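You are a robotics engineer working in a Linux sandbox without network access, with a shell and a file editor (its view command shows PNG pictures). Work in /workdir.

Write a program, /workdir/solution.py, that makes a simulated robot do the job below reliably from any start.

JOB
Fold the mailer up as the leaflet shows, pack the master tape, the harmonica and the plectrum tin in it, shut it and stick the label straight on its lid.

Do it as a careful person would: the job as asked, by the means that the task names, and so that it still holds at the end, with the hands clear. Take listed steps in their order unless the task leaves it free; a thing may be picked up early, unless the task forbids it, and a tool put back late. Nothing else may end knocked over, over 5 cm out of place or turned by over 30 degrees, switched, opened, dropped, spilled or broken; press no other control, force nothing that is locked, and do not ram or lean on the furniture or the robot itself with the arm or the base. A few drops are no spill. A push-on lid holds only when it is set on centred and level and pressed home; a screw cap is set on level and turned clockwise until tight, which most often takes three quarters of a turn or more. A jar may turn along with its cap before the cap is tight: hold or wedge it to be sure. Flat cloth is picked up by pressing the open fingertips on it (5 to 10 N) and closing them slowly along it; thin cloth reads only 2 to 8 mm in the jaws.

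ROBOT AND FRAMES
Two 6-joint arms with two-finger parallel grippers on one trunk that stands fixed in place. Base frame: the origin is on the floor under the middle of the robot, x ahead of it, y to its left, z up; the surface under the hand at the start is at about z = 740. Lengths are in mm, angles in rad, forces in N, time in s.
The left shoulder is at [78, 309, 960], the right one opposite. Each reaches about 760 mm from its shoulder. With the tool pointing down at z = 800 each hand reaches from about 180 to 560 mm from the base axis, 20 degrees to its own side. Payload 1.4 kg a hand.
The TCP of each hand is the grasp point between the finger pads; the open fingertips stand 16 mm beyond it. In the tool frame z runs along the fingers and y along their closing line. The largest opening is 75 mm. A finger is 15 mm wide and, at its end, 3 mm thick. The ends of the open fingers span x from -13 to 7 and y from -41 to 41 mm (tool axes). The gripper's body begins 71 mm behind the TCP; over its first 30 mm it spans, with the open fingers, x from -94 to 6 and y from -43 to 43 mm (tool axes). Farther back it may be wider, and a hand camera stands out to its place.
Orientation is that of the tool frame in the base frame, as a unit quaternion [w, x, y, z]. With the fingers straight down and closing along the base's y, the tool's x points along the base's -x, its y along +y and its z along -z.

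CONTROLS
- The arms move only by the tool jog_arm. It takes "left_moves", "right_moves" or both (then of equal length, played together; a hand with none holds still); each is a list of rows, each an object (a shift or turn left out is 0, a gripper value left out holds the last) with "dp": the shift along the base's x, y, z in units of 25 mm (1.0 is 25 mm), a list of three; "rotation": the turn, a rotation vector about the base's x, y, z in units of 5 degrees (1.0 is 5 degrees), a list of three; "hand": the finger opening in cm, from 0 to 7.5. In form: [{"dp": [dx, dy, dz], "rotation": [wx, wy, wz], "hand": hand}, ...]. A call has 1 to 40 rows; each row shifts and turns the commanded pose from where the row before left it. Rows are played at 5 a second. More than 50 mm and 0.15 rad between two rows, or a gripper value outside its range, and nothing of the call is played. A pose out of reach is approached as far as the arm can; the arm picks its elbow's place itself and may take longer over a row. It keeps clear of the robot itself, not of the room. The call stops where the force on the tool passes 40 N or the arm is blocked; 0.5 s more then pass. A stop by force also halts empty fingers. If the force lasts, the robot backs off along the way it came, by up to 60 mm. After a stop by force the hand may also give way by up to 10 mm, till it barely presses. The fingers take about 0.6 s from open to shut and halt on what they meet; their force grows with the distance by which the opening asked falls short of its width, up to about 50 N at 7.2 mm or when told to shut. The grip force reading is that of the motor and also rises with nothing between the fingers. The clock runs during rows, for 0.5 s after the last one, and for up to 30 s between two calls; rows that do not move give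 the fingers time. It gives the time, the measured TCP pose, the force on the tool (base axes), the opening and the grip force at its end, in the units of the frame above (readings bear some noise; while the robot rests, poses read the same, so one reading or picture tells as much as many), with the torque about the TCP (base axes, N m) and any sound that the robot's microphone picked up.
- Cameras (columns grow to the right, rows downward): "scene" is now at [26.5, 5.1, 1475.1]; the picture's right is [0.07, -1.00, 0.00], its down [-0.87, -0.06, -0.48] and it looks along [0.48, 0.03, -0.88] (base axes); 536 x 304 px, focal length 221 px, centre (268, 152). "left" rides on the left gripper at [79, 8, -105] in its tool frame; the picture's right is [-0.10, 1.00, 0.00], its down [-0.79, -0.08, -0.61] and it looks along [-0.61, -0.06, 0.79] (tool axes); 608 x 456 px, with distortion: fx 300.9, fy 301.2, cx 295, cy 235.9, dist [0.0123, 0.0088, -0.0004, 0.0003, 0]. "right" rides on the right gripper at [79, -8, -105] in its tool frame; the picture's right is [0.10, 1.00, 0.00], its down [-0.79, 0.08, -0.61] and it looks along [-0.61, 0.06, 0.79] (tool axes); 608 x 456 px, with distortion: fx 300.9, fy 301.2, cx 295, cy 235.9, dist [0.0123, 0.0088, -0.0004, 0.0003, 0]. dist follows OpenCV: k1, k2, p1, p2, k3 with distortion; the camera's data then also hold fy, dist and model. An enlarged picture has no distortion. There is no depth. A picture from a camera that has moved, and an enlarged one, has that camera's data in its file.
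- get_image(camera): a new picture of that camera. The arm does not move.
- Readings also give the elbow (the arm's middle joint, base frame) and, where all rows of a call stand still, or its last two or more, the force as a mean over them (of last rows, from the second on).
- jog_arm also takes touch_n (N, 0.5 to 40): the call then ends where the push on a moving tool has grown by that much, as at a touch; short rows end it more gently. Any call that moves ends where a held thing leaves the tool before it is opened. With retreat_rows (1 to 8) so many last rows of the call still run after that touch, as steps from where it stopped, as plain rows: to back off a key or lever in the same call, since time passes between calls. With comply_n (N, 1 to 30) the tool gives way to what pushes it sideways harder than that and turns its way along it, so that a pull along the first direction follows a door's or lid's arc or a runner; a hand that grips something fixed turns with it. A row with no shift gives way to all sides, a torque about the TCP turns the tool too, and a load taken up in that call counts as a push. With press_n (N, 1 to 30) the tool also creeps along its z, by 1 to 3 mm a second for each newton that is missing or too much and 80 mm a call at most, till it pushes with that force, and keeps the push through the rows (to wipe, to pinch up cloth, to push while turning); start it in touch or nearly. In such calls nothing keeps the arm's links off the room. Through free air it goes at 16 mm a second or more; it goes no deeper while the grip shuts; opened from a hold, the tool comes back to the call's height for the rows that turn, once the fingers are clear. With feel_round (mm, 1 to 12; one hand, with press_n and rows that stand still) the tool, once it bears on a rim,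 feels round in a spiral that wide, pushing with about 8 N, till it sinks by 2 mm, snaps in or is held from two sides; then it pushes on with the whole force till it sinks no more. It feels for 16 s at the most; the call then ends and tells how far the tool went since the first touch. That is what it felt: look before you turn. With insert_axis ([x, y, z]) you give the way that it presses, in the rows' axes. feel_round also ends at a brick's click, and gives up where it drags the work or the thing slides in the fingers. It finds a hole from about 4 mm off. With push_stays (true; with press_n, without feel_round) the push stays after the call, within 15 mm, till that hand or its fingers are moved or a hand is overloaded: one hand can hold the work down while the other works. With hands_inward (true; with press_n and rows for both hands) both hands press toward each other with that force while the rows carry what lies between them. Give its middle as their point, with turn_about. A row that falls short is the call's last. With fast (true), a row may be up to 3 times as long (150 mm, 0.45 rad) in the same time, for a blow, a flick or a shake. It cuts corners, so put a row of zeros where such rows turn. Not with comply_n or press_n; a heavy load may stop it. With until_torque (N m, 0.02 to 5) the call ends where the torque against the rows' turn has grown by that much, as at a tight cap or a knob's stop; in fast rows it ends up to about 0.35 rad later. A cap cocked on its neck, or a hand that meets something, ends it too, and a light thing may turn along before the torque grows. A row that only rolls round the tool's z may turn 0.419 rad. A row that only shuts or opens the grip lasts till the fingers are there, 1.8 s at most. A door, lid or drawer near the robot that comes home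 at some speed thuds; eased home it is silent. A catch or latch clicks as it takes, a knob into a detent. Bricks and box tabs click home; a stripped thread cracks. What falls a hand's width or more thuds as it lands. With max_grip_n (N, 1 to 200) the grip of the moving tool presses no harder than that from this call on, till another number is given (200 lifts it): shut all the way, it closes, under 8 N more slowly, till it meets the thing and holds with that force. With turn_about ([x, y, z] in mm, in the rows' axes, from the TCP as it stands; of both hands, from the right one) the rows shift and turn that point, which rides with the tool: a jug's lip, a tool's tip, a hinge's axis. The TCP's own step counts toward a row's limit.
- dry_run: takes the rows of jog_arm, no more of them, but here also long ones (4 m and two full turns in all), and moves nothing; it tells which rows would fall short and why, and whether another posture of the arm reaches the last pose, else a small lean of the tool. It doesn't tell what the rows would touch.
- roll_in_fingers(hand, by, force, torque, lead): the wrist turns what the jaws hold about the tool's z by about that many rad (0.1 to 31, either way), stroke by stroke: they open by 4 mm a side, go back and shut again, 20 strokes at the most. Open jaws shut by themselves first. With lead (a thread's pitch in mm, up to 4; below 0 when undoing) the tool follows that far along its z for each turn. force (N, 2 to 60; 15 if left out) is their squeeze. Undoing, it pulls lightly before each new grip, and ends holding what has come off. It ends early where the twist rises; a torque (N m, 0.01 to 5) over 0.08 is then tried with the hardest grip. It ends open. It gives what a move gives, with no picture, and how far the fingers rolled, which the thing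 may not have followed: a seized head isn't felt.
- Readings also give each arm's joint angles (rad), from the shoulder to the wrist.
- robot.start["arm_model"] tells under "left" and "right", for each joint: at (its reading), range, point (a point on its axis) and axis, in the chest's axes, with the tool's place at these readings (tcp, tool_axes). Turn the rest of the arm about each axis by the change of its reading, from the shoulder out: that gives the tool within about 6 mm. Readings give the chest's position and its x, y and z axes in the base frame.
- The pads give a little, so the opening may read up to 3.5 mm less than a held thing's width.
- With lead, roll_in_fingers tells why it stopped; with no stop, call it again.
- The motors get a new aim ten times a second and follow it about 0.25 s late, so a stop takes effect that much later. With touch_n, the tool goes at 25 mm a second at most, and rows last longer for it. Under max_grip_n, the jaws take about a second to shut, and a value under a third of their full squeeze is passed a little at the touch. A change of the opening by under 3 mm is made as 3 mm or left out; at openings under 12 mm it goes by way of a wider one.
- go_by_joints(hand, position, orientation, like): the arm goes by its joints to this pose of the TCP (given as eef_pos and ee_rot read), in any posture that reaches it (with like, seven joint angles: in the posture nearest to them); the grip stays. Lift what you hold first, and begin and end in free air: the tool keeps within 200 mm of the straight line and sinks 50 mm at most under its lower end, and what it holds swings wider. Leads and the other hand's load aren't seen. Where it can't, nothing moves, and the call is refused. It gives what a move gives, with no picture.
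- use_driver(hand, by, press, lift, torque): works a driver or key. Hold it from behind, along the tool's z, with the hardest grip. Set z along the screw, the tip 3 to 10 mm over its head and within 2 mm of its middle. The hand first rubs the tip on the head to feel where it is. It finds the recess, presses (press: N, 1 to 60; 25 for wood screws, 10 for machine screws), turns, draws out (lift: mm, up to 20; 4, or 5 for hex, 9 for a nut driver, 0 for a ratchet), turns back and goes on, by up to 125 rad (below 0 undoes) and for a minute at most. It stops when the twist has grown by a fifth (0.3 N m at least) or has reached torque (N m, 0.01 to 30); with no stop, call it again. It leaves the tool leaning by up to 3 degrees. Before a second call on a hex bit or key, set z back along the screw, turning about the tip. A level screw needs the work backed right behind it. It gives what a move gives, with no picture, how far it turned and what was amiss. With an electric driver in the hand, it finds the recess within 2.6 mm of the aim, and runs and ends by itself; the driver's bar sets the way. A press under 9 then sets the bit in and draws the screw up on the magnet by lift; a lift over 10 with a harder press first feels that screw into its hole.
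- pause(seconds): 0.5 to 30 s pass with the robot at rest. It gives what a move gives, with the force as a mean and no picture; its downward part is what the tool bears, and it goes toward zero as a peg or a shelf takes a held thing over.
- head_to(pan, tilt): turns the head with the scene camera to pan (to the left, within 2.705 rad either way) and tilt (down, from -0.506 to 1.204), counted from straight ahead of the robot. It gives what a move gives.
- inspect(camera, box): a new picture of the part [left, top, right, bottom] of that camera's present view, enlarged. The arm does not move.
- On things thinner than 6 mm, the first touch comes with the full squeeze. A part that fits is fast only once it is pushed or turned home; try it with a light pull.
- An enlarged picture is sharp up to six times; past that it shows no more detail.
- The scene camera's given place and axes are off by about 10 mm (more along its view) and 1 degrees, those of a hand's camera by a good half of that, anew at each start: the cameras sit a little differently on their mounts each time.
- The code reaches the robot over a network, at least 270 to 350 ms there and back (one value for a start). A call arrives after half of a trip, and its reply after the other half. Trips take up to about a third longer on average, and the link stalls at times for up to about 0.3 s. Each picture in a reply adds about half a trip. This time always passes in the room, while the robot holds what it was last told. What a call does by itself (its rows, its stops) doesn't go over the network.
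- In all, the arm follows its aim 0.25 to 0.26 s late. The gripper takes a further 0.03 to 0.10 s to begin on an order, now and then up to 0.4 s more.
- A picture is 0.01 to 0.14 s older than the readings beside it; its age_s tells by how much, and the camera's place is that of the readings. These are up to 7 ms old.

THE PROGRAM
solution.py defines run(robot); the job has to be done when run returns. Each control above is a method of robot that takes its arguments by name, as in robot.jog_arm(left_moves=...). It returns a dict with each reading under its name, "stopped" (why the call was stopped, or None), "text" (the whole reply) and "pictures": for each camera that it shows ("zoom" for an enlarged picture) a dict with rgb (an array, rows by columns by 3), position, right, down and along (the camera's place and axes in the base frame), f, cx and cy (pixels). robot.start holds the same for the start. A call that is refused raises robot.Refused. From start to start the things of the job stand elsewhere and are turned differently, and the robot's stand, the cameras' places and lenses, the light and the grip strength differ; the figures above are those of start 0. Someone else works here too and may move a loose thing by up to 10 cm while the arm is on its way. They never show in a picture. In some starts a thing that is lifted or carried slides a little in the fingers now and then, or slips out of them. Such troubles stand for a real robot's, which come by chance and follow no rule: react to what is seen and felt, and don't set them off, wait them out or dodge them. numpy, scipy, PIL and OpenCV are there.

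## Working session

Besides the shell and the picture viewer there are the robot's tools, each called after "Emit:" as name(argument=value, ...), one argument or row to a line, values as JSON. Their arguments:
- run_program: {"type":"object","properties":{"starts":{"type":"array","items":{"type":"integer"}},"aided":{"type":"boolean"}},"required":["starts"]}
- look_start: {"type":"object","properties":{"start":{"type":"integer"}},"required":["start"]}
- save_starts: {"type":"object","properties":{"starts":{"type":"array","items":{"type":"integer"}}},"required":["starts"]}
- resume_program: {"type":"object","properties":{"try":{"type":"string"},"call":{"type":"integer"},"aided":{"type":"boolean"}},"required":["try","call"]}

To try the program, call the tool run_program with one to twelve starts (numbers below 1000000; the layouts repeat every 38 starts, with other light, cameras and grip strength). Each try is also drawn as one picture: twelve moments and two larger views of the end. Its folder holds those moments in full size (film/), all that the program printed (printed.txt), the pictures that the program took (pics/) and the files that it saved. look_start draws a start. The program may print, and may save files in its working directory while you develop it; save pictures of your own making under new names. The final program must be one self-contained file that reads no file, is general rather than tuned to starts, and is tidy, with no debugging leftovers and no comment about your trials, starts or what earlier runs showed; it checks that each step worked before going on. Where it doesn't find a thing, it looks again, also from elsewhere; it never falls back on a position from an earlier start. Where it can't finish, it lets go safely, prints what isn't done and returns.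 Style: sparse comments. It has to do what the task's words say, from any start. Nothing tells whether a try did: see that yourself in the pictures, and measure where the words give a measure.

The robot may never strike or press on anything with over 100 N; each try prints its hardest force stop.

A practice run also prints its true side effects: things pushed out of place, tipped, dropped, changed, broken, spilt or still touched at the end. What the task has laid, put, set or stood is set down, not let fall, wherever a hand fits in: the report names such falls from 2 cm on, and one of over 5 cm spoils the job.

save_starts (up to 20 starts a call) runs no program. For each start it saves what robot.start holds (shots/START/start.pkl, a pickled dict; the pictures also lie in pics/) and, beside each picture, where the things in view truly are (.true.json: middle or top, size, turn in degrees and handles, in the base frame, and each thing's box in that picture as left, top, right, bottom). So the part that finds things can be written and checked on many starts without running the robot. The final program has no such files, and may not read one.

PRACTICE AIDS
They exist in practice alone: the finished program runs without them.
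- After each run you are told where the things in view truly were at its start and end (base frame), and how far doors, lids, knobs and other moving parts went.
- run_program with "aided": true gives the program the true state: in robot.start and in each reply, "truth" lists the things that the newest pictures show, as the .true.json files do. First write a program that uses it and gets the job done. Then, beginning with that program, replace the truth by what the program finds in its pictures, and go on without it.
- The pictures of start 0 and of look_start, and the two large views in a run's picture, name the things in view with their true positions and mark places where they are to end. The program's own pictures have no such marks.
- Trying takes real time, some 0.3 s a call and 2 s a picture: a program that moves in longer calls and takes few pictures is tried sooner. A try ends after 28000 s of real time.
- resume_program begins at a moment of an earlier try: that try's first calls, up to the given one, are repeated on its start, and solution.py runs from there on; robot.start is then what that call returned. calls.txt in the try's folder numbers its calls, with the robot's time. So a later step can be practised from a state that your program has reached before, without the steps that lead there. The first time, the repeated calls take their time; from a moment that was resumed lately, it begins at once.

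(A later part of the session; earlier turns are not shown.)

```bash
cd /workdir; cat kin.py arm.py
```

```text
import numpy as np
from scipy.spatial.transform import Rotation as Rot

SIDE = {'left': 1, 'right': -1}
Q_LOW = np.array([-2.583, -1.536, 0.035, -1.536, 0.035, -2.059])
Q_HIGH = np.array([3.019, 2.059, 3.054, 1.536, 3.107, 2.059])


def unit(v):
    v = np.asarray(v, float)
    return v / np.linalg.norm(v)


def rot(axis, deg):
    return Rot.from_rotvec(unit(axis) * np.radians(deg)).as_matrix()


def rx(a):
    c, s = np.cos(a), np.sin(a)
    return np.array([[1, 0, 0], [0, c, -s], [0, s, c]])


def ry(a):
    c, s = np.cos(a), np.sin(a)
    return np.array([[c, 0, s], [0, 1, 0], [-s, 0, c]])


def rz(a):
    c, s = np.cos(a), np.sin(a)
    return np.array([[c, -s, 0], [s, c, 0], [0, 0, 1]])


def pose(p, R=None):
    T = np.eye(4)
    T[:3, 3] = p
    if R is not None:
        T[:3, :3] = R
    return T


def apply(T, p):
    return np.asarray(p, float) @ T[:3, :3].T + T[:3, 3]


def inv(T):
    return pose(-T[:3, :3].T @ T[:3, 3], T[:3, :3].T)


def rotvec(R):
    return Rot.from_matrix(R).as_rotvec()


def turn(v):
    return Rot.from_rotvec(v).as_matrix()


def tool_axes(z, x):
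    z = unit(z)
    x = unit(np.asarray(x, float) - z * np.dot(x, z))
    return np.column_stack([x, np.cross(z, x), z])


def chain(hand, q):
    """Joint points, joint axes and the tool pose for six joint angles."""
    s = SIDE[hand]
    steps = [((60, 300 * s, 960), rz, -s * q[0], (0, 0, -s)),
             ((20, 0, 0), ry, q[1], (0, 1, 0)),
             ((0, 0, 264), ry, q[2] - np.pi / 2, (0, 1, 0)),
             ((245, 0, 60), ry, q[3] - np.pi / 2, (0, 1, 0)),
             ((0, 0, -74), rx, s * (q[4] - np.pi / 2), (s, 0, 0)),
             ((0, 0, -35.3), rz, s * q[5], (0, 0, s))]
    p, R, points, axes = np.zeros(3), np.eye(3), [], []
    for shift, f, angle, axis in steps:
        p = p + R @ shift
        R = R @ f(angle)
        points.append(p)
        axes.append(R @ axis)
    return np.array(points), np.array(axes), pose(p + R @ (-44, 0, -131), R @ np.diag([-1., 1, -1]))


def ik(hand, T):
    """Joint angles for a tool pose and the margin (rad) to the nearest limit."""
    s = SIDE[hand]
    w = apply(T, (-44, 0, -166.3)) - (60, 300 * s, 960)
    heading = np.arctan2(w[1], w[0])
    M = rz(-heading) @ T[:3, :3] @ np.diag([-1., 1, -1])
    pitch, yaw, roll = np.arctan2(M[0, 2], M[2, 2]), -np.arcsin(np.clip(M[1, 2], -1, 1)), np.arctan2(M[1, 0], M[1, 1])
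    a, b = np.hypot(w[0], w[1]) - 20 + 74 * np.sin(pitch), w[2] + 74 * np.cos(pitch)
    fore, d = np.hypot(245, 60), np.hypot(a, b)
    c = (d * d - 264 ** 2 - fore ** 2) / (2 * 264 * fore)
    bend = np.arccos(np.clip(c, -1, 1))
    q1 = np.arctan2(a, b) - np.arctan2(fore * np.sin(bend), 264 + fore * np.cos(bend))
    q2 = bend + np.arctan2(60, 245)
    q = np.array([-s * heading, q1, q2, pitch + np.pi - q1 - q2, np.pi / 2 + s * yaw, s * roll])
    return q, min((q - Q_LOW).min(), (Q_HIGH - q).min(), bend if c < 1 else 1 - c)
from model import *

TABLE = 740.
HANDS = ('left', 'right')
FRICTION = np.radians([.38, 1.3, .9, .6, .65, .65])
STIFFNESS = np.array([80., 80., 80., 10., 10., 10.])
DELAY = np.array([.3, .3, .3, .75, .75, .75])
FINGER = [(16, -4, 2.5), (-8, -28, 6), (-35, -54, 19), (-49, -78, 27), (-51, -93, 28), (-66, -93, 28)]
TIP = np.array([1., 0, 16])
MODEL_MEAN = np.r_[np.zeros(18), 0, 0, .08, .3, .3, .1, -.15, -.08, -.03, 0, -.05, -.07]
MODEL_SIGMA = np.r_[[10] * 3, 1, 1, 1.5, 1.5, 1, 1, 3, 2, 2, [4] * 3, [.5] * 3, .02, .05, .08, .15, .15, .1, [.1] * 6]


def block(x, y, z):
    return np.array([(a, b, c) for a in x for b in y for c in z], float)


def hand_parts(opening):
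    """Convex pieces of the gripper and its camera, in the tool frame."""
    parts = []
    for s in (-1, 1):
        cuts = [block((x, 6), (s * opening / 2, s * (opening / 2 + t)), (z,)) for z, x, t in FINGER]
        parts += [np.vstack(pair) for pair in zip(cuts, cuts[1:])]
    return parts + [block((-94, 6), (-44, 44), (-66, -86)), block((-73, -15), (-29, 29), (-86, -140)),
                    block((-94, -70), (-16, 16), (-86, -104)), block((-20, 70), (-12, 12), (-113, -123)),
                    block((66, 98), (-22, 22), (-102, -134))]


def gravity_torque(points, axes, T):
    masses = ((1, (points[1] + points[2]) / 2, 1.4), (2, (points[2] + points[3]) / 2, 1.), (3, points[4], .45),
              (4, points[5], .4), (5, apply(T, (-30, 0, -100)), .8))
    out = np.zeros(6)
    for last, c, m in masses:
        d = c - points[:last + 1]
        out[:last + 1] += .00981 * m * (d[:, 0] * axes[:last + 1, 1] - d[:, 1] * axes[:last + 1, 0])
    return out


def between(A, B, t):
    return pose(A[:3, 3] + t * (B[:3, 3] - A[:3, 3]), turn(t * rotvec(B[:3, :3] @ A[:3, :3].T)) @ A[:3, :3])


def gap(A, B):
    return np.linalg.norm(A[:3, 3] - B[:3, 3]), np.degrees(np.linalg.norm(rotvec(A[:3, :3] @ B[:3, :3].T)))


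def read_pose(reply, hand):
    w = reply[hand + '_ee_rot']
    return pose(reply[hand + '_eef_pos'], Rot.from_quat([*w[1:], w[0]]).as_matrix())


class Arm:
    """One arm: what its motors read, where that truly puts the hand, and what to command."""

    def __init__(self, hand, reply):
        self.hand, self.side = hand, SIDE[hand]
        self.model = MODEL_MEAN.copy()
        self.command = read_pose(reply, hand)
        self.read(reply)
        self.grip = self.opening
        self.way = np.zeros(6)
        self.aim = self.at
        self.push = np.zeros(3)
        self.sightings, self.fingers, self.lost = [], None, False

    def read(self, reply):
        self.q = ik(self.hand, read_pose(reply, self.hand))[0]
        self.lag = ik(self.hand, self.command)[0] - self.q
        self.opening = reply[self.hand + '_opening']
        self.felt = np.array(reply.get(self.hand + '_mean force', reply[self.hand + '_wrist_force']))

    def true_pose(self, q, way, model=None):
        m = self.model if model is None else model
        off = m[6:12] + m[18:24] * gravity_torque(*chain(self.hand, q)) + m[24:] * way
        centre = pose((380, 0, 800))
        return centre @ nudge(m[:6]) @ inv(centre) @ chain(self.hand, q + np.radians(off))[2]

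    @property
    def slack(self):
        return np.clip(np.degrees(self.lag) / .4, -1, 1)

    @property
    def at(self):
        return self.true_pose(self.q, self.slack)

    def joints_for(self, T, way=0):
        N = T
        for _ in range(3):
            q, margin = ik(self.hand, N)
            N = N @ inv(self.true_pose(q, way)) @ T if margin > -.3 and np.allclose(chain(self.hand, q)[2], N, atol=1) else N
        return ik(self.hand, N)

    def margin(self, T):
        return self.joints_for(T)[1]

    def yielding(self, q, force):
        """How far each motor has to be driven past q for the fingertips to push with this force."""
        points, axes, T = chain(self.hand, q)
        return np.cross(axes, apply(T, TIP) - points) @ force / 1000 / STIFFNESS

    def rows(self, poses, pushes):
        """Commanded poses that lead the joints' friction and delay, so that the hand itself follows the given ones."""
        path, drive = [self.q], []
        for T, push in zip(poses, pushes):
            q = self.joints_for(T, self.way)[0]
            self.way = np.clip(self.way + (q - path[-1]) / np.radians(.12), -1, 1)
            path.append(q)
            drive.append(q + FRICTION * self.way + self.yielding(q, push))
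        for i in range(len(drive) - 1):
            drive[i] += DELAY * (path[i + 2] - path[i]) / 2
        return [chain(self.hand, np.clip(u, Q_LOW + .004, Q_HIGH - .004))[2] for u in drive]

    def links(self):
        points, _, _ = chain(self.hand, self.q)
        shift = self.at[:3, 3] - chain(self.hand, self.q)[2][:3, 3]
        ball = np.vstack([np.eye(3), -np.eye(3), block(*[(-.58, .58)] * 3)])
        return [np.vstack([points[i] + shift + r * ball, points[i + 1] + shift + r * ball])
                for i, r in ((1, 50), (2, 62), (3, 62), (4, 50))]
```

```bash
cd /workdir; cat rig.py
```

```text
from arm import *
from scipy.optimize import least_squares

DOWN = np.array([0, 0, -1.])
UP = -DOWN


class Failed(Exception):
    pass


def log(*a):
    pass


class Rig:
    """Motion and pictures, in a frame in which the table top is level at z = TABLE."""

    def __init__(self, robot):
        self.robot, self.reply = robot, robot.start
        self.left, self.right = self.arms = [Arm(h, robot.start) for h in HANDS]
        self.head = View(robot.start['pictures']['scene'])
        self.head_fix = np.eye(4)
        self.mounts = {a.hand: inv(read_pose(robot.start, a.hand)) @ View(robot.start['pictures'][a.hand]).T for a in self.arms}

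    def call(self, name, **arguments):
        return getattr(self.robot, name)(**arguments)

    def move(self, goals, speed=30, spin=7, grip=None, push=None, rest=0, **options):
        """Lead the arms through lists of true poses and fingertip forces; speed and spin are in mm and degrees a row."""
        grip, push = grip or {}, push or {}
        goals = {a: [g] if isinstance(g, np.ndarray) else list(g) for a, g in goals.items()}
        for a in (*grip, *push):
            goals.setdefault(a, [a.aim])
        forces = {a: np.reshape(push.get(a, a.push), (-1, 3)).astype(float) for a in goals}
        paths, pushes = {a: [] for a in goals}, {a: [] for a in goals}
        for i in range(max(map(len, goals.values()))):
            legs = {a: (g[min(i, len(g) - 1)], forces[a][min(i, len(forces[a]) - 1)]) for a, g in goals.items()}
            n = int(np.ceil(max(max(*np.array(gap(a.aim, T)) / (speed, spin), np.linalg.norm(F - a.push) / 4, .5)
                                for a, (T, F) in legs.items()) - 1e-6))
            for a, (T, F) in legs.items():
                paths[a] += [between(a.aim, T, (k + 1) / n) for k in range(n)]
                pushes[a] += [a.push + (F - a.push) * (k + 1) / n for k in range(n)]
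                a.aim, a.push = T, F
        for a in grip:
            a.grip = grip[a]
        return self.play({a: a.rows(paths[a], pushes[a]) for a in goals}, grip, rest, **options)

    def play(self, plans, grip, rest=0, **options):
        rows = {a: [] for a in plans}
        for step in zip(*plans.values()):
            n = int(max(max(np.array(gap(a.command, T)) / (49, 8.5)) for a, T in zip(plans, step))) + 1
            for a, T in zip(plans, step):
                row = {'dp': ((T[:3, 3] - a.command[:3, 3]) / 25 / n).tolist(),
                       'rotation': (np.degrees(rotvec(T[:3, :3] @ a.command[:3, :3].T)) / 5 / n).tolist()}
                rows[a] += [row] * n
                a.command = T
        for a in rows:
            rows[a] += [{}] * rest
            if a in grip:
                rows[a][0] = dict(rows[a][0], hand=float(np.clip(grip[a], 0, 75)) / 10)
        for i in range(0, len(rows[a]), 40):
            self.reply = self.call('jog_arm', **{a.hand + '_moves': r[i:i + 40] for a, r in rows.items()}, **options)
            short = [a for a in plans if a.hand + ' hand out of reach' in self.reply['text']]
            if self.reply['stopped'] or short:
                break
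        for a in self.arms:
            lost = a in short or (self.reply['stopped'] and a in plans)
            if lost:
                a.command, a.lost = read_pose(self.reply, a.hand), True
            a.read(self.reply)
            if lost:
                a.aim, a.way, a.push = a.at, np.zeros(6), np.zeros(3)
        return self.reply['stopped'] or (short and 'short')

    def resync(self, a):
        """In free air: give the arm an absolute aim, so that its commanded pose is known again."""
        T = read_pose(self.reply, a.hand)
        x, y, z, w = Rot.from_matrix(T[:3, :3]).as_quat()
        self.reply = self.call('go_by_joints', hand=a.hand, position=T[:3, 3].tolist(), orientation=[w, x, y, z],
                               like=list(self.reply[a.hand + '_joint angles']))
        a.command, a.lost = T, False
        a.read(self.reply)

    def swing(self, goals, **options):
        """Go straight in joint space."""
        paths = {}
        for a, T in goals.items():
            q0, q1 = ik(a.hand, a.aim)[0], ik(a.hand, T)[0]
            paths[a] = [chain(a.hand, q0 + (q1 - q0) * t)[2] for t in np.linspace(0, 1, 5)[1:]]
        return self.move(paths, **{'speed': 45, 'spin': 8, **options})

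    def settle(self, *arms, within=1., tries=3):
        """Work off what the joints' friction has left of the way to the aim."""
        for _ in range(tries):
            plans = {}
            for a in arms:
                if np.linalg.norm(apply(a.at, TIP) - apply(a.aim, TIP)) > within:
                    short = a.joints_for(a.aim, a.slack)[0] - a.q
                    stuck = np.abs(short) < np.radians(.06)
                    drive = np.where(a.lag * short > 0, np.maximum(np.abs(a.lag), .8 * FRICTION), .8 * FRICTION)
                    a.way = np.where(stuck, a.way, np.sign(short))
                    plans[a] = [chain(a.hand, a.q + np.where(stuck, .7 * a.lag, short + np.sign(short) * drive))[2]]
            if not plans:
                break
            self.play(plans, {}, rest=1)

    def look(self, camera, box=None):
        if box is None:
            reply = self.call('get_image', camera=camera)
        else:
            reply = self.call('inspect', camera=camera, box=[float(b) for b in box])
        view = View(next(iter(reply['pictures'].values())))
        if camera == 'scene':
            view.T = view.T @ self.head_fix
        else:
            a = self.arms[HANDS.index(camera)]
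            view.T = self.camera(a)
        hidden = np.zeros(view.size[::-1], np.uint8)
        for a in self.arms:
            parts = [apply(a.at, p) for p in hand_parts(a.opening)]
            for p in parts[:-3] if a.hand == camera else parts + a.links():
                if apply(inv(view.T), p)[:, 2].min() > 5:
                    cv2.fillConvexPoly(hidden, cv2.convexHull(view.project(p).clip(-5e3, 5e3).astype(np.int32)), 1)
        view.hidden = cv2.dilate(hidden, np.ones((9, 9), np.uint8))
        return view

    def camera(self, a, model=None):
        m = a.model if model is None else model
        return a.true_pose(a.q, a.slack, m) @ nudge(m[12:18]) @ self.mounts[a.hand]

    def zoom(self, points, margin=10):
        """An enlarged picture from the head that holds these points."""
        uv = self.head.project(np.array(points), self.head.T @ self.head_fix)
        lo, hi = uv.min(0) - margin, uv.max(0) + margin
        return self.look('scene', [*np.maximum(lo, 0), *np.minimum(hi, self.head.size)])


def level(x, y, yaw, z=TABLE):
    return pose((x, y, z), rz(np.radians(yaw)))


def yaw_of(T):
    return np.degrees(np.arctan2(T[1, 0], T[0, 0]))


def wrap(angle, period=360):
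    return (angle + period / 2) % period - period / 2


def park_pose(a):
    return pose((250, 440 * a.side, 1000), tool_axes(DOWN, (-1, 0, 0)))


def find_blank(view):
    """Coarse pose of the flat blank, and the share of it that shows teal."""
    step = 5
    X, Y = np.meshgrid(np.arange(-100, 1100, step), np.arange(-750, 750, step))
    uv = view.project(np.stack([X, Y, 0 * X + TABLE], -1))
    teal = view.sample(view.teal.astype('f4'), uv) * view.inside(uv)
    known = view.inside(uv) & (view.sample(view.hidden, uv, 0) == 0)
    score = np.where(known, 2 * teal - 1, 0).astype('f4')
    best = (-1e9,)
    for yaw in range(0, 360, 4):
        shape = np.zeros((131, 131), np.uint8)
        for _, _, _, outline in PANELS.values():
            p = np.array(outline) @ rz(np.radians(yaw))[:2, :2].T / step + 65
            cv2.fillPoly(shape, [np.round(p * 8).astype(np.int32)], 1, shift=3)
        _, value, _, (i, j) = cv2.minMaxLoc(cv2.matchTemplate(score, shape.astype('f4'), cv2.TM_CCORR))
        best = max(best, (value / shape.sum(), X[0, i + 65], Y[j + 65, 0], yaw))
    return level(*best[1:]), best[0]


def outline_points(box, angles, names=None):
    return np.vstack([apply(box @ P, [(x, y, 0) for x, y in PANELS[n][3]])
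                      for n, P in panel_poses(angles).items() if not names or n in names])


def calibrate_head(rig, box):
    """Fit the head camera and the flat blank to each other."""
    points = outline_points(box, {})
    uv = rig.head.project(points)
    lo, hi = np.maximum(uv.min(0) - 8, 0), np.minimum(uv.max(0) + 8, rig.head.size)
    mid = (lo[1] + hi[1]) / 2
    views = [rig.look('scene', (lo[0], top, hi[0], bottom)) for top, bottom in ((lo[1], mid), (mid, hi[1]))]
    x, _, good, total = fit(views, lambda x: (box @ level(*x[:3], 0), {}, [v.T @ nudge(x[3:]) for v in views]),
                            [30, 30, 10, 6, 6, 10, .7, .7, .7], (30, 20, 12, 8, 5, 3, 3))
    log('head', x, good, total)
    if good < .6 * total or good < 150:
        return None
    rig.head_fix = rig.head_fix @ nudge(x[3:])
    return box @ level(*x[:3], 0)


def viewing_pose(target, distance, R):
    return pose(np.array(target) - R @ (np.array([79, 0, -105]) + distance * np.array([-.61, 0, .79])), R)


def sight_blank(rig, a, box):
    view = rig.look(a.hand)
    A = view.T @ inv(rig.mounts[a.hand])
    wide = len(a.sightings) < 2
    x, C, good, total = fit([view], lambda x: (box, {}, [A @ nudge(x) @ rig.mounts[a.hand]]), [12] * 3 + [4] * 3,
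                            (40, 30, 20, 10, 6, 4, 3, 3) if wide else (24, 14, 8, 4, 3, 3))
    log('sight', a.hand, x, good, total)
    if good > .6 * total and good > 90:
        a.sightings.append((a.q, a.slack, A @ nudge(x), np.linalg.cholesky(C + np.diag([.3] * 3 + [.07] * 3) ** 2)))
        refit_arm(rig, a)


def sight_fingers(rig, a):
    """Find the open fingertips in the hand's own picture: that ties the camera to them."""
    view = rig.look(a.hand, (165, 160, 425, 290))
    points, ways = [], []
    for s in (-1, 1):
        edge = np.array([(6, 5.7, -6), (6, 2.5, 14.5), (6, 1.8, 16), (6, 0, 16), (-4, 0, 16), (-24, 0, -4)])
        edge = (edge + (0, a.opening / 2, 0)) * (1, s, 1)
        for i, n in ((0, 8), (2, 3), (3, 4), (4, 8)):
            points += [edge[i] + (edge[i + 1] - edge[i]) * t for t in np.linspace(.2, .8, n)]
            ways += [unit(edge[i + 1] - edge[i]) * s] * n
    points, ways = np.array(points), np.array(ways)
    light = np.log(view.smooth.sum(-1) + 20)
    x = a.model[12:18].copy()

    def pixels(x, p=points):
        return view.project(p, nudge(x) @ rig.mounts[a.hand])
    for reach in (30, 16, 8, 4):
        uv = pixels(x)
        d = pixels(x, points + ways) - uv
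        n = d[:, ::-1] * (-1, 1) / np.linalg.norm(d, axis=1, keepdims=True)
        steps = np.arange(-reach - 2, reach + 2.1, .5)
        profile = view.sample(light, uv[:, None] + steps[:, None] * n[:, None])
        rise = np.minimum(profile[:, 6:-2] - profile[:, 2:-6], 1) * (profile[:, :-8] < np.median(profile[:, 0]) + .3)
        seen, keep = uv + steps[4:-4][rise.argmax(1), None] * n, rise.max(1) > .12
        x = least_squares(lambda x: np.r_[np.sum((pixels(x) - seen) * n, 1)[keep] / 2, (x - a.model[12:18]) / ([4] * 3 + [.3] * 3)],
                          x, loss='cauchy', f_scale=reach / 6).x
    keep &= np.abs(np.sum((pixels(x) - seen) * n, 1)) < 2.5
    log('fingers', a.hand, x - a.model[12:18], keep.sum(), len(keep))
    if keep.mean() > .7:
        a.fingers = (view.f, view.c, points[keep], seen[keep], n[keep])
        refit_arm(rig, a)


def refit_arm(rig, a):
    def errors(y):
        m = MODEL_MEAN + y * MODEL_SIGMA
        out = [y]
        if a.fingers:
            f, c, points, seen, n = a.fingers
            p = apply(inv(nudge(m[12:18]) @ rig.mounts[a.hand]), points)
            out.append(np.sum((p[:, :2] / p[:, 2:] * f + c - seen) * n, 1) / 4)
        for q, way, seen, L in a.sightings:
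            E = inv(seen) @ a.true_pose(q, way, m) @ nudge(m[12:18])
            out.append(np.linalg.solve(L, np.r_[E[:3, 3], np.degrees(rotvec(E[:3, :3]))]))
        return np.concatenate(out)
    before = a.at
    result = least_squares(errors, (a.model - MODEL_MEAN) / MODEL_SIGMA, loss='soft_l1', f_scale=2.5, max_nfev=6)
    a.model = MODEL_MEAN + result.x * MODEL_SIGMA
    a.aim = a.at @ inv(before) @ a.aim
    return result.cost


def calibrate_arm(rig, a, box):
    """Look at the flat blank from many postures and fit the arm's errors."""
    centre = apply(box, (0, 30, 0))
    heading = np.degrees(np.arctan2(centre[1] - 300 * a.side, centre[0] - 60))
    for lean, tilt, roll, distance in ((0, 0, 0, 300), (10, 30, -50, 240), (-35, 20, -80, 230), (-40, -30, 10, 200),
                                       (0, -35, 70, 230), (-25, 10, 95, 220), (5, 40, 30, 230), (-5, -10, -30, 190),
                                       (-45, 35, 40, 210), (-20, -35, -70, 230)):
        for shrink in (1, .8, .6, .4):
            R = rot(UP, heading) @ rot((0, 1, 0), lean * shrink) @ rot((1, 0, 0), tilt * shrink) @ rot(UP, roll * shrink)
            T = viewing_pose(centre, distance, R @ tool_axes(DOWN, (-1, 0, 0)))
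            T[2, 3] += max(0, TABLE + 110 - min(apply(T, p)[:, 2].min() for p in hand_parts(0)))
            if ik(a.hand, T)[1] > .1 and (T[:3, :3] @ (-.61, 0, .79))[2] < -.55:
                rig.swing({a: T}, grip={a: 0}, rest=1)
                sight_blank(rig, a, box)
                break
    if len(a.sightings) < 5:
        raise Failed('the %s hand could not see the blank well enough' % a.hand)
```

```bash
cd /workdir; cat model.py dev2.py check.py fake.py t3.py start21.py recs.py mont.py draw.py layouts.py
```

```text
import cv2
from scipy.ndimage import map_coordinates
from kin import *


def mirrored(points, sx=1, sy=1):
    return [(x * sx, y * sy) for x, y in points]


def both_sides(half):
    return half + mirrored(half[::-1], -1)


def both_ends(half):
    return half + mirrored(half[::-1], 1, -1)


def make_panels():
    """name: (parent, point on the crease, axis of the crease, outline); x to the right, y toward the lid."""
    panels = {
        'floor': (None, None, None, both_sides([(83.3, -56.5), (83.3, 56.5)])),
        'front': ('floor', (0, -56.5), (-1, 0), both_sides([(80, -56.5), (80, -127.4), (11, -127.4), (9.5, -122), (5.5, -118)])),
        'back': ('floor', (0, 56.5), (1, 0), both_sides([(80, 56.5), (80, 127.2)])),
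        'lid': ('back', (0, 127.2), (1, 0), both_sides([(72.3, 127.2), (72.3, 237.2)])),
        'tuck': ('lid', (0, 237.2), (1, 0), both_sides([(67, 237.2), (67, 278), (64.5, 288), (59, 295), (52, 299.5), (43, 301.3)]))}
    ear = [(80, 59.2), (127.5, 59.2), (131.7, 63.5), (131.7, 109.5), (106.5, 123.5), (80, 125.4)]
    wing = [(72.3, 129.5), (83, 130.5), (93, 134.5), (105, 143), (118, 157), (133.2, 175.5), (133.2, 208), (72.3, 229.5)]
    for s, n in ((-1, 'L'), (1, 'R')):
        for name, parent, x, outline in (
                ('outer', 'floor', 83.3, both_ends([(83.3, 56.5), (91, 57.9), (154.3, 57.9)])),
                ('top', 'outer' + n, 154.3, both_ends([(154.3, 53.7), (161.1, 53.6)])),
                ('inner', 'top' + n, 161.1, both_ends([(161.1, 53.6), (228.7, 50.8)])),
                ('fear', 'front', 80, mirrored(ear, 1, -1)), ('bear', 'back', 80, ear), ('wing', 'lid', 72.3, wing)):
            panels[name + n] = (parent, (s * x, 0), (0, -s), mirrored(outline, s))
    return panels


PANELS = make_panels()
CARD = 1.0


def panel_poses(angles):
    out = {'floor': pose((0, 0, CARD))}
    for name, (parent, point, axis, _) in PANELS.items():
        if parent:
            a = np.radians(angles.get(name, 0))
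            R = rx(a * axis[0]) if axis[0] else ry(a * axis[1])
            p = np.array([*point, 0.])
            out[name] = out[parent] @ pose(p - R @ p, R)
    return out


def make_samples(step=4):
    out = {}
    for name, (_, _, _, outline) in PANELS.items():
        a = np.array(outline, float)
        b = np.roll(a, -1, 0)
        way = np.sign(np.sum(a[:, 0] * b[:, 1] - a[:, 1] * b[:, 0]))
        rows = []
        for p, q in zip(a, b):
            n = int(np.linalg.norm(q - p) / step)
            d = unit(q - p)
            rows += [(*(p + (q - p) * (i + .5) / n), 0, *d * way, 0) for i in range(n)]
        out[name] = np.array(rows)
    return out


SAMPLES = make_samples()


class View:
    def __init__(self, pic):
        self.rgb = pic['rgb']
        self.T = pose(pic['position'], np.column_stack([pic['right'], pic['down'], pic['along']]))
        self.T[:3, :3] = Rot.from_matrix(self.T[:3, :3]).as_matrix()
        self.f = np.array([pic['f'], pic.get('fy', pic['f'])])
        self.c = np.array([pic['cx'], pic['cy']]) - .5
        self.k = pic.get('dist', [0, 0, 0, 0, 0])
        self.size = self.rgb.shape[1::-1]
        smooth = cv2.GaussianBlur(self.rgb.astype('f4'), (0, 0), .8)
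        r, g, b = np.moveaxis(smooth, -1, 0)
        self.smooth = smooth
        self.chroma = (g + b) / 2 - r
        self.teal = (self.chroma > .09 * (r + g + b) + 2) & (g - r > .09 * (r + g + b) + 2) & (b - r > .4 * (g - r))

    def project(self, points, T=None):
        c = apply(inv(self.T if T is None else T), points)
        xy = c[..., :2] / np.maximum(c[..., 2:], 10)
        r2 = np.minimum(np.sum(xy ** 2, -1, keepdims=True), 4)
        k1, k2, p1, p2 = self.k[:4]
        skew = 2 * xy * (xy @ (p2, p1))[..., None] + r2 * (p2, p1)
        return (xy * (1 + k1 * r2 + k2 * r2 ** 2) + skew) * self.f + self.c

    def rays(self, pixels):
        xy = (np.asarray(pixels, float) - self.c) / self.f
        r2 = np.sum(xy ** 2, -1, keepdims=True)
        xy = xy / (1 + self.k[0] * r2 + self.k[1] * r2 ** 2)
        return np.concatenate([xy, np.ones_like(r2)], -1) @ self.T[:3, :3].T

    def on_level(self, pixels, z):
        d = self.rays(pixels)
        return self.T[:3, 3] + d * ((z - self.T[2, 3]) / d[..., 2:])

    def sample(self, image, pixels, order=1):
        return map_coordinates(image, [pixels[..., 1], pixels[..., 0]], order=order, mode='nearest')

    def inside(self, pixels, margin=2):
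        return np.all((pixels > margin) & (pixels < np.array(self.size) - 1 - margin), -1)


def silhouette(view, box, angles, T=None):
    mask = np.zeros(view.size[::-1], np.uint8)
    for name, P in panel_poses(angles).items():
        outline = np.array([(x, y, 0) for x, y in PANELS[name][3]])
        uv = view.project(apply(box @ P, outline), T)
        cv2.fillPoly(mask, [np.round(uv * 8).astype(np.int32)], 1, shift=3)
    return mask


def find_edges(view, box, angles, reach, T=None, names=None):
    """Points of the model's outline, and where the teal ends beside each of them in the picture."""
    mask = silhouette(view, box, angles, T)
    found = {}
    steps = np.arange(-reach - 3, reach + 3.1, .5)
    for name, P in panel_poses(angles).items():
        if names and name not in names:
            continue
        s = SAMPLES[name]
        uv = view.project(apply(box @ P, s[:, :3]), T)
        d = view.project(apply(box @ P, s[:, :3] + s[:, 3:]), T) - uv
        n = d[:, ::-1] * (1, -1) / (np.linalg.norm(d, axis=1, keepdims=True) + 1e-9)
        a, b = (view.sample(mask, uv + k * n, 0).astype(int) for k in (2.5, -2.5))
        n = n * (b - a)[:, None]
        ok = (a != b) & view.inside(uv) & (view.sample(mask, uv + 6 * n, 0) == 0)
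        if not ok.any():
            continue
        line = uv[ok, None] + steps[:, None] * n[ok, None]
        chroma, teal = view.sample(view.chroma, line), view.sample(view.teal.astype('f4'), line) > .5
        fall = (chroma[:, 4:-8] - chroma[:, 8:-4])
        good = teal[:, :-12] & ~teal[:, 12:] & view.inside(line[:, 12:]) & view.inside(line[:, :-12])
        if view.hidden is not None:
            good &= view.sample(view.hidden, line[:, 12:], 0) == 0
        i = np.argmax(fall * good / (1 + (steps[6:-6] / reach) ** 2), 1).clip(1, fall.shape[1] - 2)
        j = np.arange(len(i))
        lo, mid, hi = fall[j, i - 1], fall[j, i], fall[j, i + 1]
        shift = steps[6:-6][i] + .25 * np.clip((lo - hi) / np.minimum(lo - 2 * mid + hi, -1e-3), -2, 2)
        keep = good[j, i] & (mid > 3)
        found[name] = (s[ok][keep, :3], n[ok][keep], (uv[ok] + shift[:, None] * n[ok])[keep], ok.sum())
    return found


def edge_errors(view, box, angles, edges, T=None):
    poses = panel_poses(angles)
    out = [np.sum((view.project(apply(box @ poses[name], p), T) - uv) * n, 1) for name, (p, n, uv, _) in edges.items()]
    return np.concatenate(out + [np.zeros(0)])


def fit(views, state, sigma, reaches=(16, 10, 6, 4, 3, 3), names=None):
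    """Robust fit of parameters x; state(x) gives the box pose, its angles and the camera poses."""
    sigma = np.asarray(sigma, float)
    x = np.zeros(len(sigma))
    for reach in reaches:
        box, angles, cams = state(x * sigma)
        edges = [find_edges(v, box, angles, reach, T, names) for v, T in zip(views, cams)]

        def errors(y):
            box, angles, cams = state(y * sigma)
            return np.concatenate([edge_errors(v, box, angles, e, T) for v, e, T in zip(views, edges, cams)])
        for _ in range(3):
            e = errors(x)
            J = np.column_stack([(errors(x + .01 * d) - e) * 100 for d in np.eye(len(x))])
            w = .1 / (1 + (e / (reach / 3)) ** 2) ** 2 * (3 / reach) ** 2
            H = J.T @ (J * w[:, None]) + np.eye(len(x))
            x = x - np.linalg.solve(H, J.T @ (w * e) + x)
    e = errors(x)
    total = sum(v[3] for d in edges for v in d.values())
    return x * sigma, np.linalg.inv(H) * np.outer(sigma, sigma), int(np.sum(np.abs(e) < 1.5)), total


def nudge(x):
    return pose(x[:3], turn(np.radians(x[3:6])))

View.hidden = None
import pickle, os, time
import rig as R_
from rig import *
np.set_printoptions(precision=1, suppress=True, linewidth=200)
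def log(*a):
    with open('log.txt', 'a') as f: print(*[round(float(x),2) if isinstance(x,(float,np.floating)) else x for x in a], file=f)
R_.log=log
SHORT={'mailer front wall':'front','mailer back wall':'back','mailer lid':'lid','mailer tuck flap':'tuck'}
for s_,n_ in (('left','L'),('right','R')):
    for a_,b_ in (('outer wall','outer'),('wall top','top'),('inner wall','inner'),('front ear','fear'),('back ear','bear'),('lid wing','wing')): SHORT[f'mailer {s_} {a_}']=b_+n_
class DevRig(Rig):
    def __init__(self, robot):
        self.n=0; self.rec=[]; self.truth={t['name']:t for t in robot.start.get('truth',[])}; self.views=[]
        super().__init__(robot)
    def call(self,name,**k):
        r=super().call(name,**k); self.n+=1
        for t in r.get('truth',[]): self.truth[t['name']]=dict(t,n=self.n)
        if r.get('stopped'): log('STOPPED',self.n,r['stopped'])
        if name=='jog_arm':
            for l in r['text'].split('\n'):
                if not l.startswith(('stops so far','stopped in','truth','time','left_','right_','chest','head','left joints','right joints')): log('  TEXT',self.n,l[:200])
        return r
    def look(self,*a,**k):
        v=super().look(*a,**k)
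        self.views.append(dict(n=self.n,cam=a[0],T=v.T.copy(),f=v.f,c=v.c,k=v.k,rgb=v.rgb,hidden=v.hidden,truth=dict(self.truth),arms=[(x.at,x.opening,x.q) for x in self.arms]))
        return v
    def play(self,*a,**k):
        s=super().play(*a,**k)
        import check
        A=[check.arm_balls(x.hand,x.at,x.opening) for x in self.arms]; d=check.ball_gap(A[0][0],A[1][0]); mg=[np.degrees(min((x.q-Q_LOW).min(),(Q_HIGH-x.q).min())) for x in self.arms]
        if d<30 or min(mg)<4: log('  TIGHT',self.n,'hands',round(d),'joint margins',np.array(mg))
        self.rec.append(dict(n=self.n,t=self.reply['time'],arms=[dict(q=x.q,lag=x.lag,at=x.at,aim=x.aim,felt=x.felt,push=x.push,way=x.way,cmd=x.command) for x in self.arms],reply={a:b for a,b in self.reply.items() if a not in('pictures','truth')}))
        return s
    def show(self,a,tag=''):
        log(tag,self.n,a.hand[0],'tip',apply(a.at,TIP),'err',apply(a.at,TIP)-apply(a.aim,TIP),'lag',np.degrees(a.lag),'F',a.felt,'open',a.opening)
    def angles(self):
        return ' '.join(f"{SHORT[n]}={t['now']}" for n, t in sorted(self.truth.items()) if 'now' in t and n in SHORT and t.get('n',0)>=self.n-1 and abs(t['now'])>.15)
    def dump(self):
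        pickle.dump(self.rec,open('rec.pkl','wb')); pickle.dump(self.views,open('views.pkl','wb'))
    def checkpoint(self,tag,**extra):
        d={k:v for k,v in self.__dict__.items() if k not in('robot','rec','views')}
        pickle.dump((d,extra),open(f'cp_{tag}.pkl','wb')); log('CHECKPOINT',tag,'call',self.n,'t',self.reply['time'])
    @classmethod
    def restore(cls,robot,run,tag):
        import glob
        d,extra=pickle.load(open(sorted(glob.glob(f'/workdir/runs/{run}*/cp_{tag}.pkl'))[-1],'rb'))
        self=cls.__new__(cls); self.__dict__.update(d); self.robot=robot; self.rec=[]; self.views=[]
        return self,extra
def load_view(d):
    v=View(dict(rgb=d['rgb'],position=d['T'][:3,3],right=d['T'][:3,0],down=d['T'][:3,1],along=d['T'][:3,2],f=d['f'][0],fy=d['f'][1],cx=d['c'][0]+.5,cy=d['c'][1]+.5,dist=d['k']))
    v.hidden=d['hidden']; return v

def tool_at(box,point,z,x,tip=TIP):
    R=box[:3,:3]@tool_axes(z,x)
    return pose(apply(box,point)-R@np.array(tip,float),R)
"""Offline clearance checks for motion design."""
from dev2 import *
from scipy.spatial import cKDTree, ConvexHull
from functools import lru_cache
def surface(p,step=5):
    h=ConvexHull(p); out=[]
    for t in h.simplices:
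        a,b,c=p[t]; n=int(max(np.linalg.norm(a-b),np.linalg.norm(a-c),np.linalg.norm(b-c))/step)+1
        out+=[a+(b-a)*i/n+(c-a)*j/n for i in range(n+1) for j in range(n+1-i)]
    out=np.array(out); _,i=np.unique(np.round(out/(step*.6)),axis=0,return_index=True)
    return np.vstack([out[i],p])
@lru_cache(None)
def hand_cloud(o): return np.vstack([surface(p) for p in hand_parts(o)])
def capsule(a,b,r):
    n=int(np.linalg.norm(b-a)/10)+2
    return np.c_[np.linspace(a,b,n),[r]*n]
def arm_balls(hand,T,opening):
    q,m=ik(hand,T); P,_,_=chain(hand,q); c=apply(T,hand_cloud(int(opening)))
    wrist=apply(T,(-44,0,-140))
    return np.vstack([np.c_[c,np.zeros(len(c))],capsule(P[1],P[2],45),capsule(P[2],P[3],42),capsule(P[3],P[4],38),capsule(P[4],wrist,33)]),m,len(c)
def ball_gap(A,B):
    best=1e9
    for r in np.unique(B[:,3]):
        d,_=cKDTree(B[B[:,3]==r,:3]).query(A[:,:3]); best=min(best,(d-r-A[:,3]).min())
    return best
SD={}
for n,(_,_,_,o) in PANELS.items():
    im=np.zeros((1200,1200),np.uint8); cv2.fillPoly(im,[np.round((np.array(o)+600)).astype(np.int32)],1)
    SD[n]=cv2.distanceTransform(1-im,cv2.DIST_L2,5)
def panel_gaps(balls,box,angles):
    out={}
    for n,P in panel_poses(angles).items():
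        p=apply(inv(box@P),balls[:,:3]); i=np.clip(np.round(p[:,:2]+600).astype(int),0,1199)
        out[n]=(np.hypot(SD[n][i[:,1],i[:,0]],p[:,2])-1.5-balls[:,3]).min()
    return out
def report(box,angles,poses,tag='',tipzone=22,near=15):
    """poses: {hand:(T,opening)}"""
    s=tag; B={}
    for h,(T,o) in poses.items():
        b,m,n=arm_balls(h,T,o); B[h]=b
        far=np.r_[apply(inv(T),b[:n,:3])[:,2]<16-tipzone,np.ones(len(b)-n,bool)]
        g=panel_gaps(b[far],box,angles)
        q=ik(h,T)[0]; j=np.argmin(np.minimum(q-Q_LOW,Q_HIGH-q))
        body=b[apply(inv(T),b[:,:3])[:,2]<-45]
        s+=f' | {h[0]} m{np.degrees(m):.0f}(j{j}) tab{(body[:,2]-body[:,3]).min()-740:.0f} '+' '.join(f'{k}:{v:.0f}' for k,v in g.items() if v<near and (angles.get(k,0) or k[1:4]=='ear' or k[:3] in('lid','win','tuc','inn')))
    if len(B)==2: s+=f' | hands {ball_gap(B["left"],B["right"]):.0f}'
    return s
def render(box,angles,poses,k=1.):
    ims=[]
    for V in (np.array([[1,0,0],[0,-1,0],[0,0,1.]]),np.array([[1,0,0],[0,0,-1],[0,-1,0.]]),np.array([[0,1,0],[0,0,-1],[1,0,0.]])):
        im=np.full((420,520,3),255,np.uint8); items=[]
        c=np.array([260,250 if V[2,2] else 380])
        for n,P in panel_poses(angles).items():
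            items.append((apply(P,[(x,y,0) for x,y in PANELS[n][3]])@V.T,(150,150,0),False))
        for h,(T,o) in poses.items():
            for p in hand_parts(o): items.append((apply(inv(box)@T,p)@V.T,(0,0,200) if h=='right' else (200,0,0),True))
            P=apply(inv(box),chain(h,ik(h,T)[0])[0])@V.T
            cv2.polylines(im,[(P[:,:2]*k+c).astype(np.int32)],False,(170,170,170),3)
        for p,col,hull in items:
            uv=(p[:,:2]*k+c).astype(np.int32)
            cv2.polylines(im,[cv2.convexHull(uv) if hull else uv],True,col,1,cv2.LINE_AA)
        ims.append(im)
    return np.hstack(ims)
"""Run production moves offline and report clearances."""
from check import *
import task, arm
from scipy.spatial.distance import cdist
class FArm:
    def __init__(s,h): s.hand,s.side=h,SIDE[h]; s.push=np.zeros(3); s.opening=s.grip=0; s.aim=task.tip_pose((270,270*s.side,930),task.hand_axes(s,10,0,50))
    at=property(lambda s:s.aim)
    yielding=Arm.yielding
    def margin(s,T): return ik(s.hand,T)[1]
class Fake(Rig):
    def __init__(s,m,skip=()): s.left,s.right=s.arms=[FArm(h) for h in HANDS]; s.m=m; s.skip=skip; s.states=[]; s.n=0
    def angles(s): return ''
    def settle(s,*a,**k): pass
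    def move(s,goals,speed=30,spin=7,grip=None,push=None,rest=0,**o):
        import inspect
        grip,push=grip or {},push or {}
        goals={a:[g] if isinstance(g,np.ndarray) else list(g) for a,g in goals.items()}
        for a in(*grip,*push): goals.setdefault(a,[a.aim])
        for a in grip: a.opening=a.grip=grip[a]
        W={}
        def worst(k,v,info=''):
            if v<W.get(k,(1e9,))[0]: W[k]=(v,info)
        for i in range(max(map(len,goals.values()))):
            A={a:a.aim for a in goals}
            for t in(.34,.67,1):
                for a,g in goals.items():
                    a.aim=between(A[a],g[min(i,len(g)-1)],t); F=np.reshape(push.get(a,a.push),(-1,3)); a.push=F[min(i,len(F)-1)]
                B=[arm_balls(a.hand,a.aim,a.opening) for a in s.arms]
                d=ball_gap(B[0][0],B[1][0])
                if d<W.get('hands',(35,))[0]:
                    P,Q=B[0][0][::3],B[1][0][::3]; D=cdist(P[:,:3],Q[:,:3])-P[:,3:]-Q[:,3]; u,v=np.unravel_index(D.argmin(),D.shape)
                    W['hands']=(d,f'wp{i} L{apply(inv(s.left.aim),P[u,:3]).round()} R{apply(inv(s.right.aim),Q[v,:3]).round()}')
                for a,(b,mg,n) in zip(s.arms,B):
                    if a not in goals: continue
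                    q=ik(a.hand,a.aim)[0]; u=q+a.yielding(q,a.push); mm=np.minimum(u-Q_LOW,Q_HIGH-u)
                    if min(mg,mm.min())<.1: worst(a.hand[0]+'joint',np.degrees(min(mg,mm.min())),f'wp{i} j{mm.argmin()}')
                    c=apply(chain(a.hand,u)[2],np.vstack(hand_parts(a.opening))); body=np.maximum(c[:,0]-150,c[:,2]-855).min()
                    if body<20: worst(a.hand[0]+'body',body,f'wp{i}')
                    loc=apply(inv(a.aim),b[:,:3])[:,2]; tb=(b[loc<-45,2]-b[loc<-45,3]).min()-740
                    if tb<25: worst(a.hand[0]+'table',tb,f'wp{i}')
                    for k,v in panel_gaps(b[loc<-6],s.m.T,s.m.angles).items():
                        if v<8 and k not in s.skip and panel_poses(s.m.angles)[k][2,2]<.99: worst(a.hand[0]+k,v,f'wp{i}')
        s.n+=1; s.states.append((s.m.T,dict(s.m.angles),{a.hand:(a.aim,a.opening) for a in s.arms}))
        f=[x for x in inspect.stack()[1:4] if x.function not in('swing',)][0]
        if W: print(s.n-1,f.function,f.lineno,'; '.join(f'{k} {v:.0f} {i}' for k,(v,i) in W.items()))
    def draw(s,*ks): cv2.imwrite('view/a.png',np.vstack([render(*s.states[k]) for k in ks]))
task.log=lambda *a:None
from fake import *
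from task import *
m=Mailer(level(405,50,180)); g=Fake(m); L,R=g.arms
m.angles['back']=78
fold_front_wall(g,m); stand_by(g); m.angles['front']=81
print('carry')
carry(g,m,[level(405-10*t,50-50*t,180+90*t) for t in np.linspace(0,1,7)[1:]]); stand_by(g)
print('ears'); hold_floor(g,m,L); g.skip=('bearR',); fold_ear(g,m,R,1); g.skip=('fearR',); fold_ear(g,m,R,-1)
from dev2 import *
def begin(robot):
    g,e=DevRig.restore(robot,'008','cal'); g2,_=DevRig.restore(robot,'009','cal')
    for a,b in zip(g.arms,g2.arms):
        a.model,a.fingers=b.model,b.fingers; a.aim=a.at; a.lost=False
    return g,e['box']
from dev2 import *
import sys,glob
d=sorted(glob.glob(f'runs/{sys.argv[1]}*'))[-1]
lo,hi=(int(sys.argv[2]),int(sys.argv[3])) if len(sys.argv)>3 else (0,9999)
for r in pickle.load(open(d+'/rec.pkl','rb')):
    if lo<=r['n']<=hi: print(r['n'],round(r['t']),*[f"{h} tip{apply(a['at'],TIP)-(0,0,740)} err{apply(a['at'],TIP)-apply(a['aim'],TIP)} F{a['felt']}".replace('  ',' ').replace('[ ','[') for h,a in zip('LR',r['arms'])])
import sys,pickle
from PIL import Image, ImageDraw
def montage(ims,cols,w,out,labels=None):
    h=max(int(w*i.height/i.width) for i in ims)
    M=Image.new('RGB',(cols*w,h*((len(ims)+cols-1)//cols)))
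    for k,i in enumerate(ims):
        j=i.resize((w,int(w*i.height/i.width)),Image.LANCZOS)
        if labels: ImageDraw.Draw(j).text((3,3),str(labels[k]),fill='yellow')
        M.paste(j,((k%cols)*w,(k//cols)*h))
    M.save(out)
if __name__=='__main__':
    import glob
    d=sorted(glob.glob(f'runs/{sys.argv[1]}*'))[-1]
    fs=sorted(f for f in glob.glob(d+'/pics/*.png') if '/000_' not in f)
    cols=int(sys.argv[2]); w=int(sys.argv[3])
    if len(sys.argv)>4:
        sel=eval(f'list(range({len(fs)}))[{sys.argv[4]}]') if ':' in sys.argv[4] else [int(x) for x in sys.argv[4].split(',')]
    else: sel=list(range(len(fs)))
    montage([Image.open(fs[i]) for i in sel],cols,w,'view/a.png',[f'{i} '+fs[i].split('/')[-1][:-4] for i in sel]); print(d,len(fs))
from model import *
def overlay(view, box, angles, T=None, scale=1):
    im=cv2.resize(view.rgb.copy(),None,fx=scale,fy=scale,interpolation=cv2.INTER_CUBIC)
    for name,P in panel_poses(angles).items():
        uv=view.project(apply(box@P,np.array([(x,y,0) for x,y in PANELS[name][3]])),T)
        cv2.polylines(im,[np.round(((uv+.5)*scale-.5)*8).astype(np.int32)],True,(255,0,0),1,cv2.LINE_AA,3)
    return im
from dev2 import *
import json,glob
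def layout(s):
    t={}
    for f in sorted(glob.glob(f'/workdir/shots/{s}/pics/*.true.json')):
        for x in json.load(open(f))['things']: t.setdefault(x['name'],x)
    return t
def rect(t):
    a,b=t['size'][0]/2,t['size'][1]/2
    return apply(level(*t['centre'][:2],t['yaw']),[(a,b,0),(-a,b,0),(-a,-b,0),(a,-b,0)])
if __name__=='__main__':
    tiles=[]
    for s in range(38):
        t=layout(s); st=pickle.load(open(f'shots/{s}/start.pkl','rb')); v=View(st['pictures']['scene'])
        k=5.5; Y,X=np.meshgrid(700-k*np.arange(236),1000-k*np.arange(180))
        uv=v.project(np.stack([X,Y,0*X+740],-1)).astype('f4')
        im=cv2.remap(v.rgb,uv[...,0],uv[...,1],cv2.INTER_LINEAR)
        px=lambda p:np.round(np.c_[(700-p[:,1])/k,(1000-p[:,0])/k]).astype(np.int32)
        for n in('label feeder','purple post tray'):
            if n in t: cv2.polylines(im,[px(rect(t[n]))],True,(255,255,0))
        for n,P in panel_poses({}).items():
            cv2.polylines(im,[px(apply(level(390,0,-90)@P,[(x,y,0) for x,y in PANELS[n][3]]))],True,(255,0,0))
        cv2.putText(im,f"{s} {t['mailer']['yaw']:.0f}" if 'mailer' in t else str(s),(2,14),0,.5,(255,255,255),1)
        tiles.append(im)
    tiles+=[tiles[0]*0]*2
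    cv2.imwrite('view/a.png',np.vstack([np.hstack(tiles[i:i+8]) for i in range(0,40,8)])[...,::-1])
```

View /workdir/start0/pics/000_scene.png

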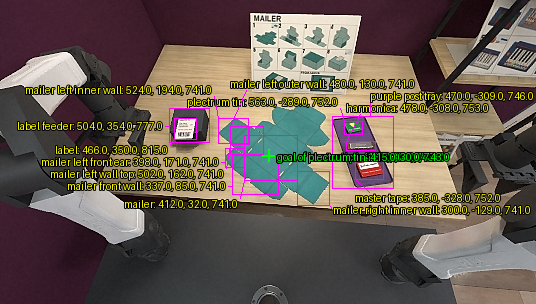

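```bash
cd /workdir; ls runs | tail -8; ls runs/030_start21 runs/030_start21/film; cat solution.py; ls view pics | head -30; python3 t3.py
```

```text
023_start21
024_start21
025_start21
026_start21
027_start21
028_start21
029_start21
030_start21
runs/030_start21:
calls.txt
cp_back.pkl
cp_front.pkl
film
film.png
log.txt
pics
printed.txt
probe.pkl
rec.pkl
solution.py
views.pkl

runs/030_start21/film:
00_160s.png
01_169s.png
02_179s.png
03_192s.png
04_205s.png
05_218s.png
06_218s.png
07_229s.png
08_246s.png
09_261s.png
10_275s.png
11_280s.png
import sys
sys.path.insert(0,'/workdir')
from dev2 import *
import task
from task import *
task.log=log
def row(A,B): return {'dp':((B[:3,3]-A[:3,3])/25).tolist(),'rotation':(np.degrees(rotvec(B[:3,:3]@A[:3,:3].T))/5).tolist()}
def run(robot):
    g,e=DevRig.restore(robot,'022','flat'); L,R=g.arms; m=e['m']
    try:
        g.look('scene',(230,120,330,200))
        fold_back_wall(g,m)
        stand_by(g); locate(g,m,{'back':20,'lid':8})
        g.checkpoint('back',m=m)
        fold_front_wall(g,m)
        stand_by(g); locate(g,m,{'back':5,'lid':5,'front':20})
        log(g.angles())
        g.checkpoint('front',m=m)
        rng=np.random.default_rng(0); out=[]
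        while len(out)<60:
            k=(rng.uniform(-10,45),rng.uniform(-5,40),rng.uniform(-20,90)); x,z=rng.uniform(220,420),rng.uniform(745,900)
            B0,B1=tip_pose((x,-250,z),hand_axes(R,*k)),tip_pose((x,250,z),hand_axes(R,*k))
            if min(ik('right',B0)[1],ik('right',between(B0,B1,.6))[1])<.1: continue
            r=robot.dry_run(left_moves=[row(L.command,pose((150,600,1050),L.command[:3,:3])),{}],right_moves=[row(R.command,B0),row(B0,B1)])
            out.append((B0,B1,r['text']))
        pickle.dump(out,open('probe.pkl','wb'))
    finally: g.dump()
pics:

view:
a.png
b.png
m0.png
m1.png
0 fold_front_wall 130 rtuck 3 wp2
9 sweep 108 hands 13 wp4 L[  2. -44. -66.] R[-94.  44. -75.]
10 sweep 108 hands 20 wp0 L[  6. -27. -49.] R[-94.  44. -66.]
12 stand_by 28 rtuck 3 wp1
carry
13 carry 147 rtuck -1 wp2; rjoint -6 wp3 j3; hands 29 wp3 L[-94. -41. -86.] R[ -44.    0. -166.]
14 carry 148 hands 16 wp0 L[-93. -28. -55.] R[ -41.   -4. -165.]; rjoint -4 wp0 j3
15 carry 149 hands 30 wp0 L[-94. -30. -74.] R[ -66.  -16. -235.]; rfront -1 wp0
16 carry 151 hands 32 wp0 L[-94. -44. -71.] R[ -64.  -18. -235.]; rfront -1 wp0; rwingR -1 wp5; rlid -1 wp5; rback -1 wp5; rbearR -1 wp5; rtuck -1 wp5
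ears
24 fold_ear 177 rwingR -1 wp6; rback 1 wp6; rfearR 4 wp6
25 fold_ear 179 rback 5 wp0; rwingR -1 wp0
26 fold_ear 175 rbody 16 wp1
27 fold_ear 177 rfront 4 wp6
28 fold_ear 179 rfront 8 wp0
```

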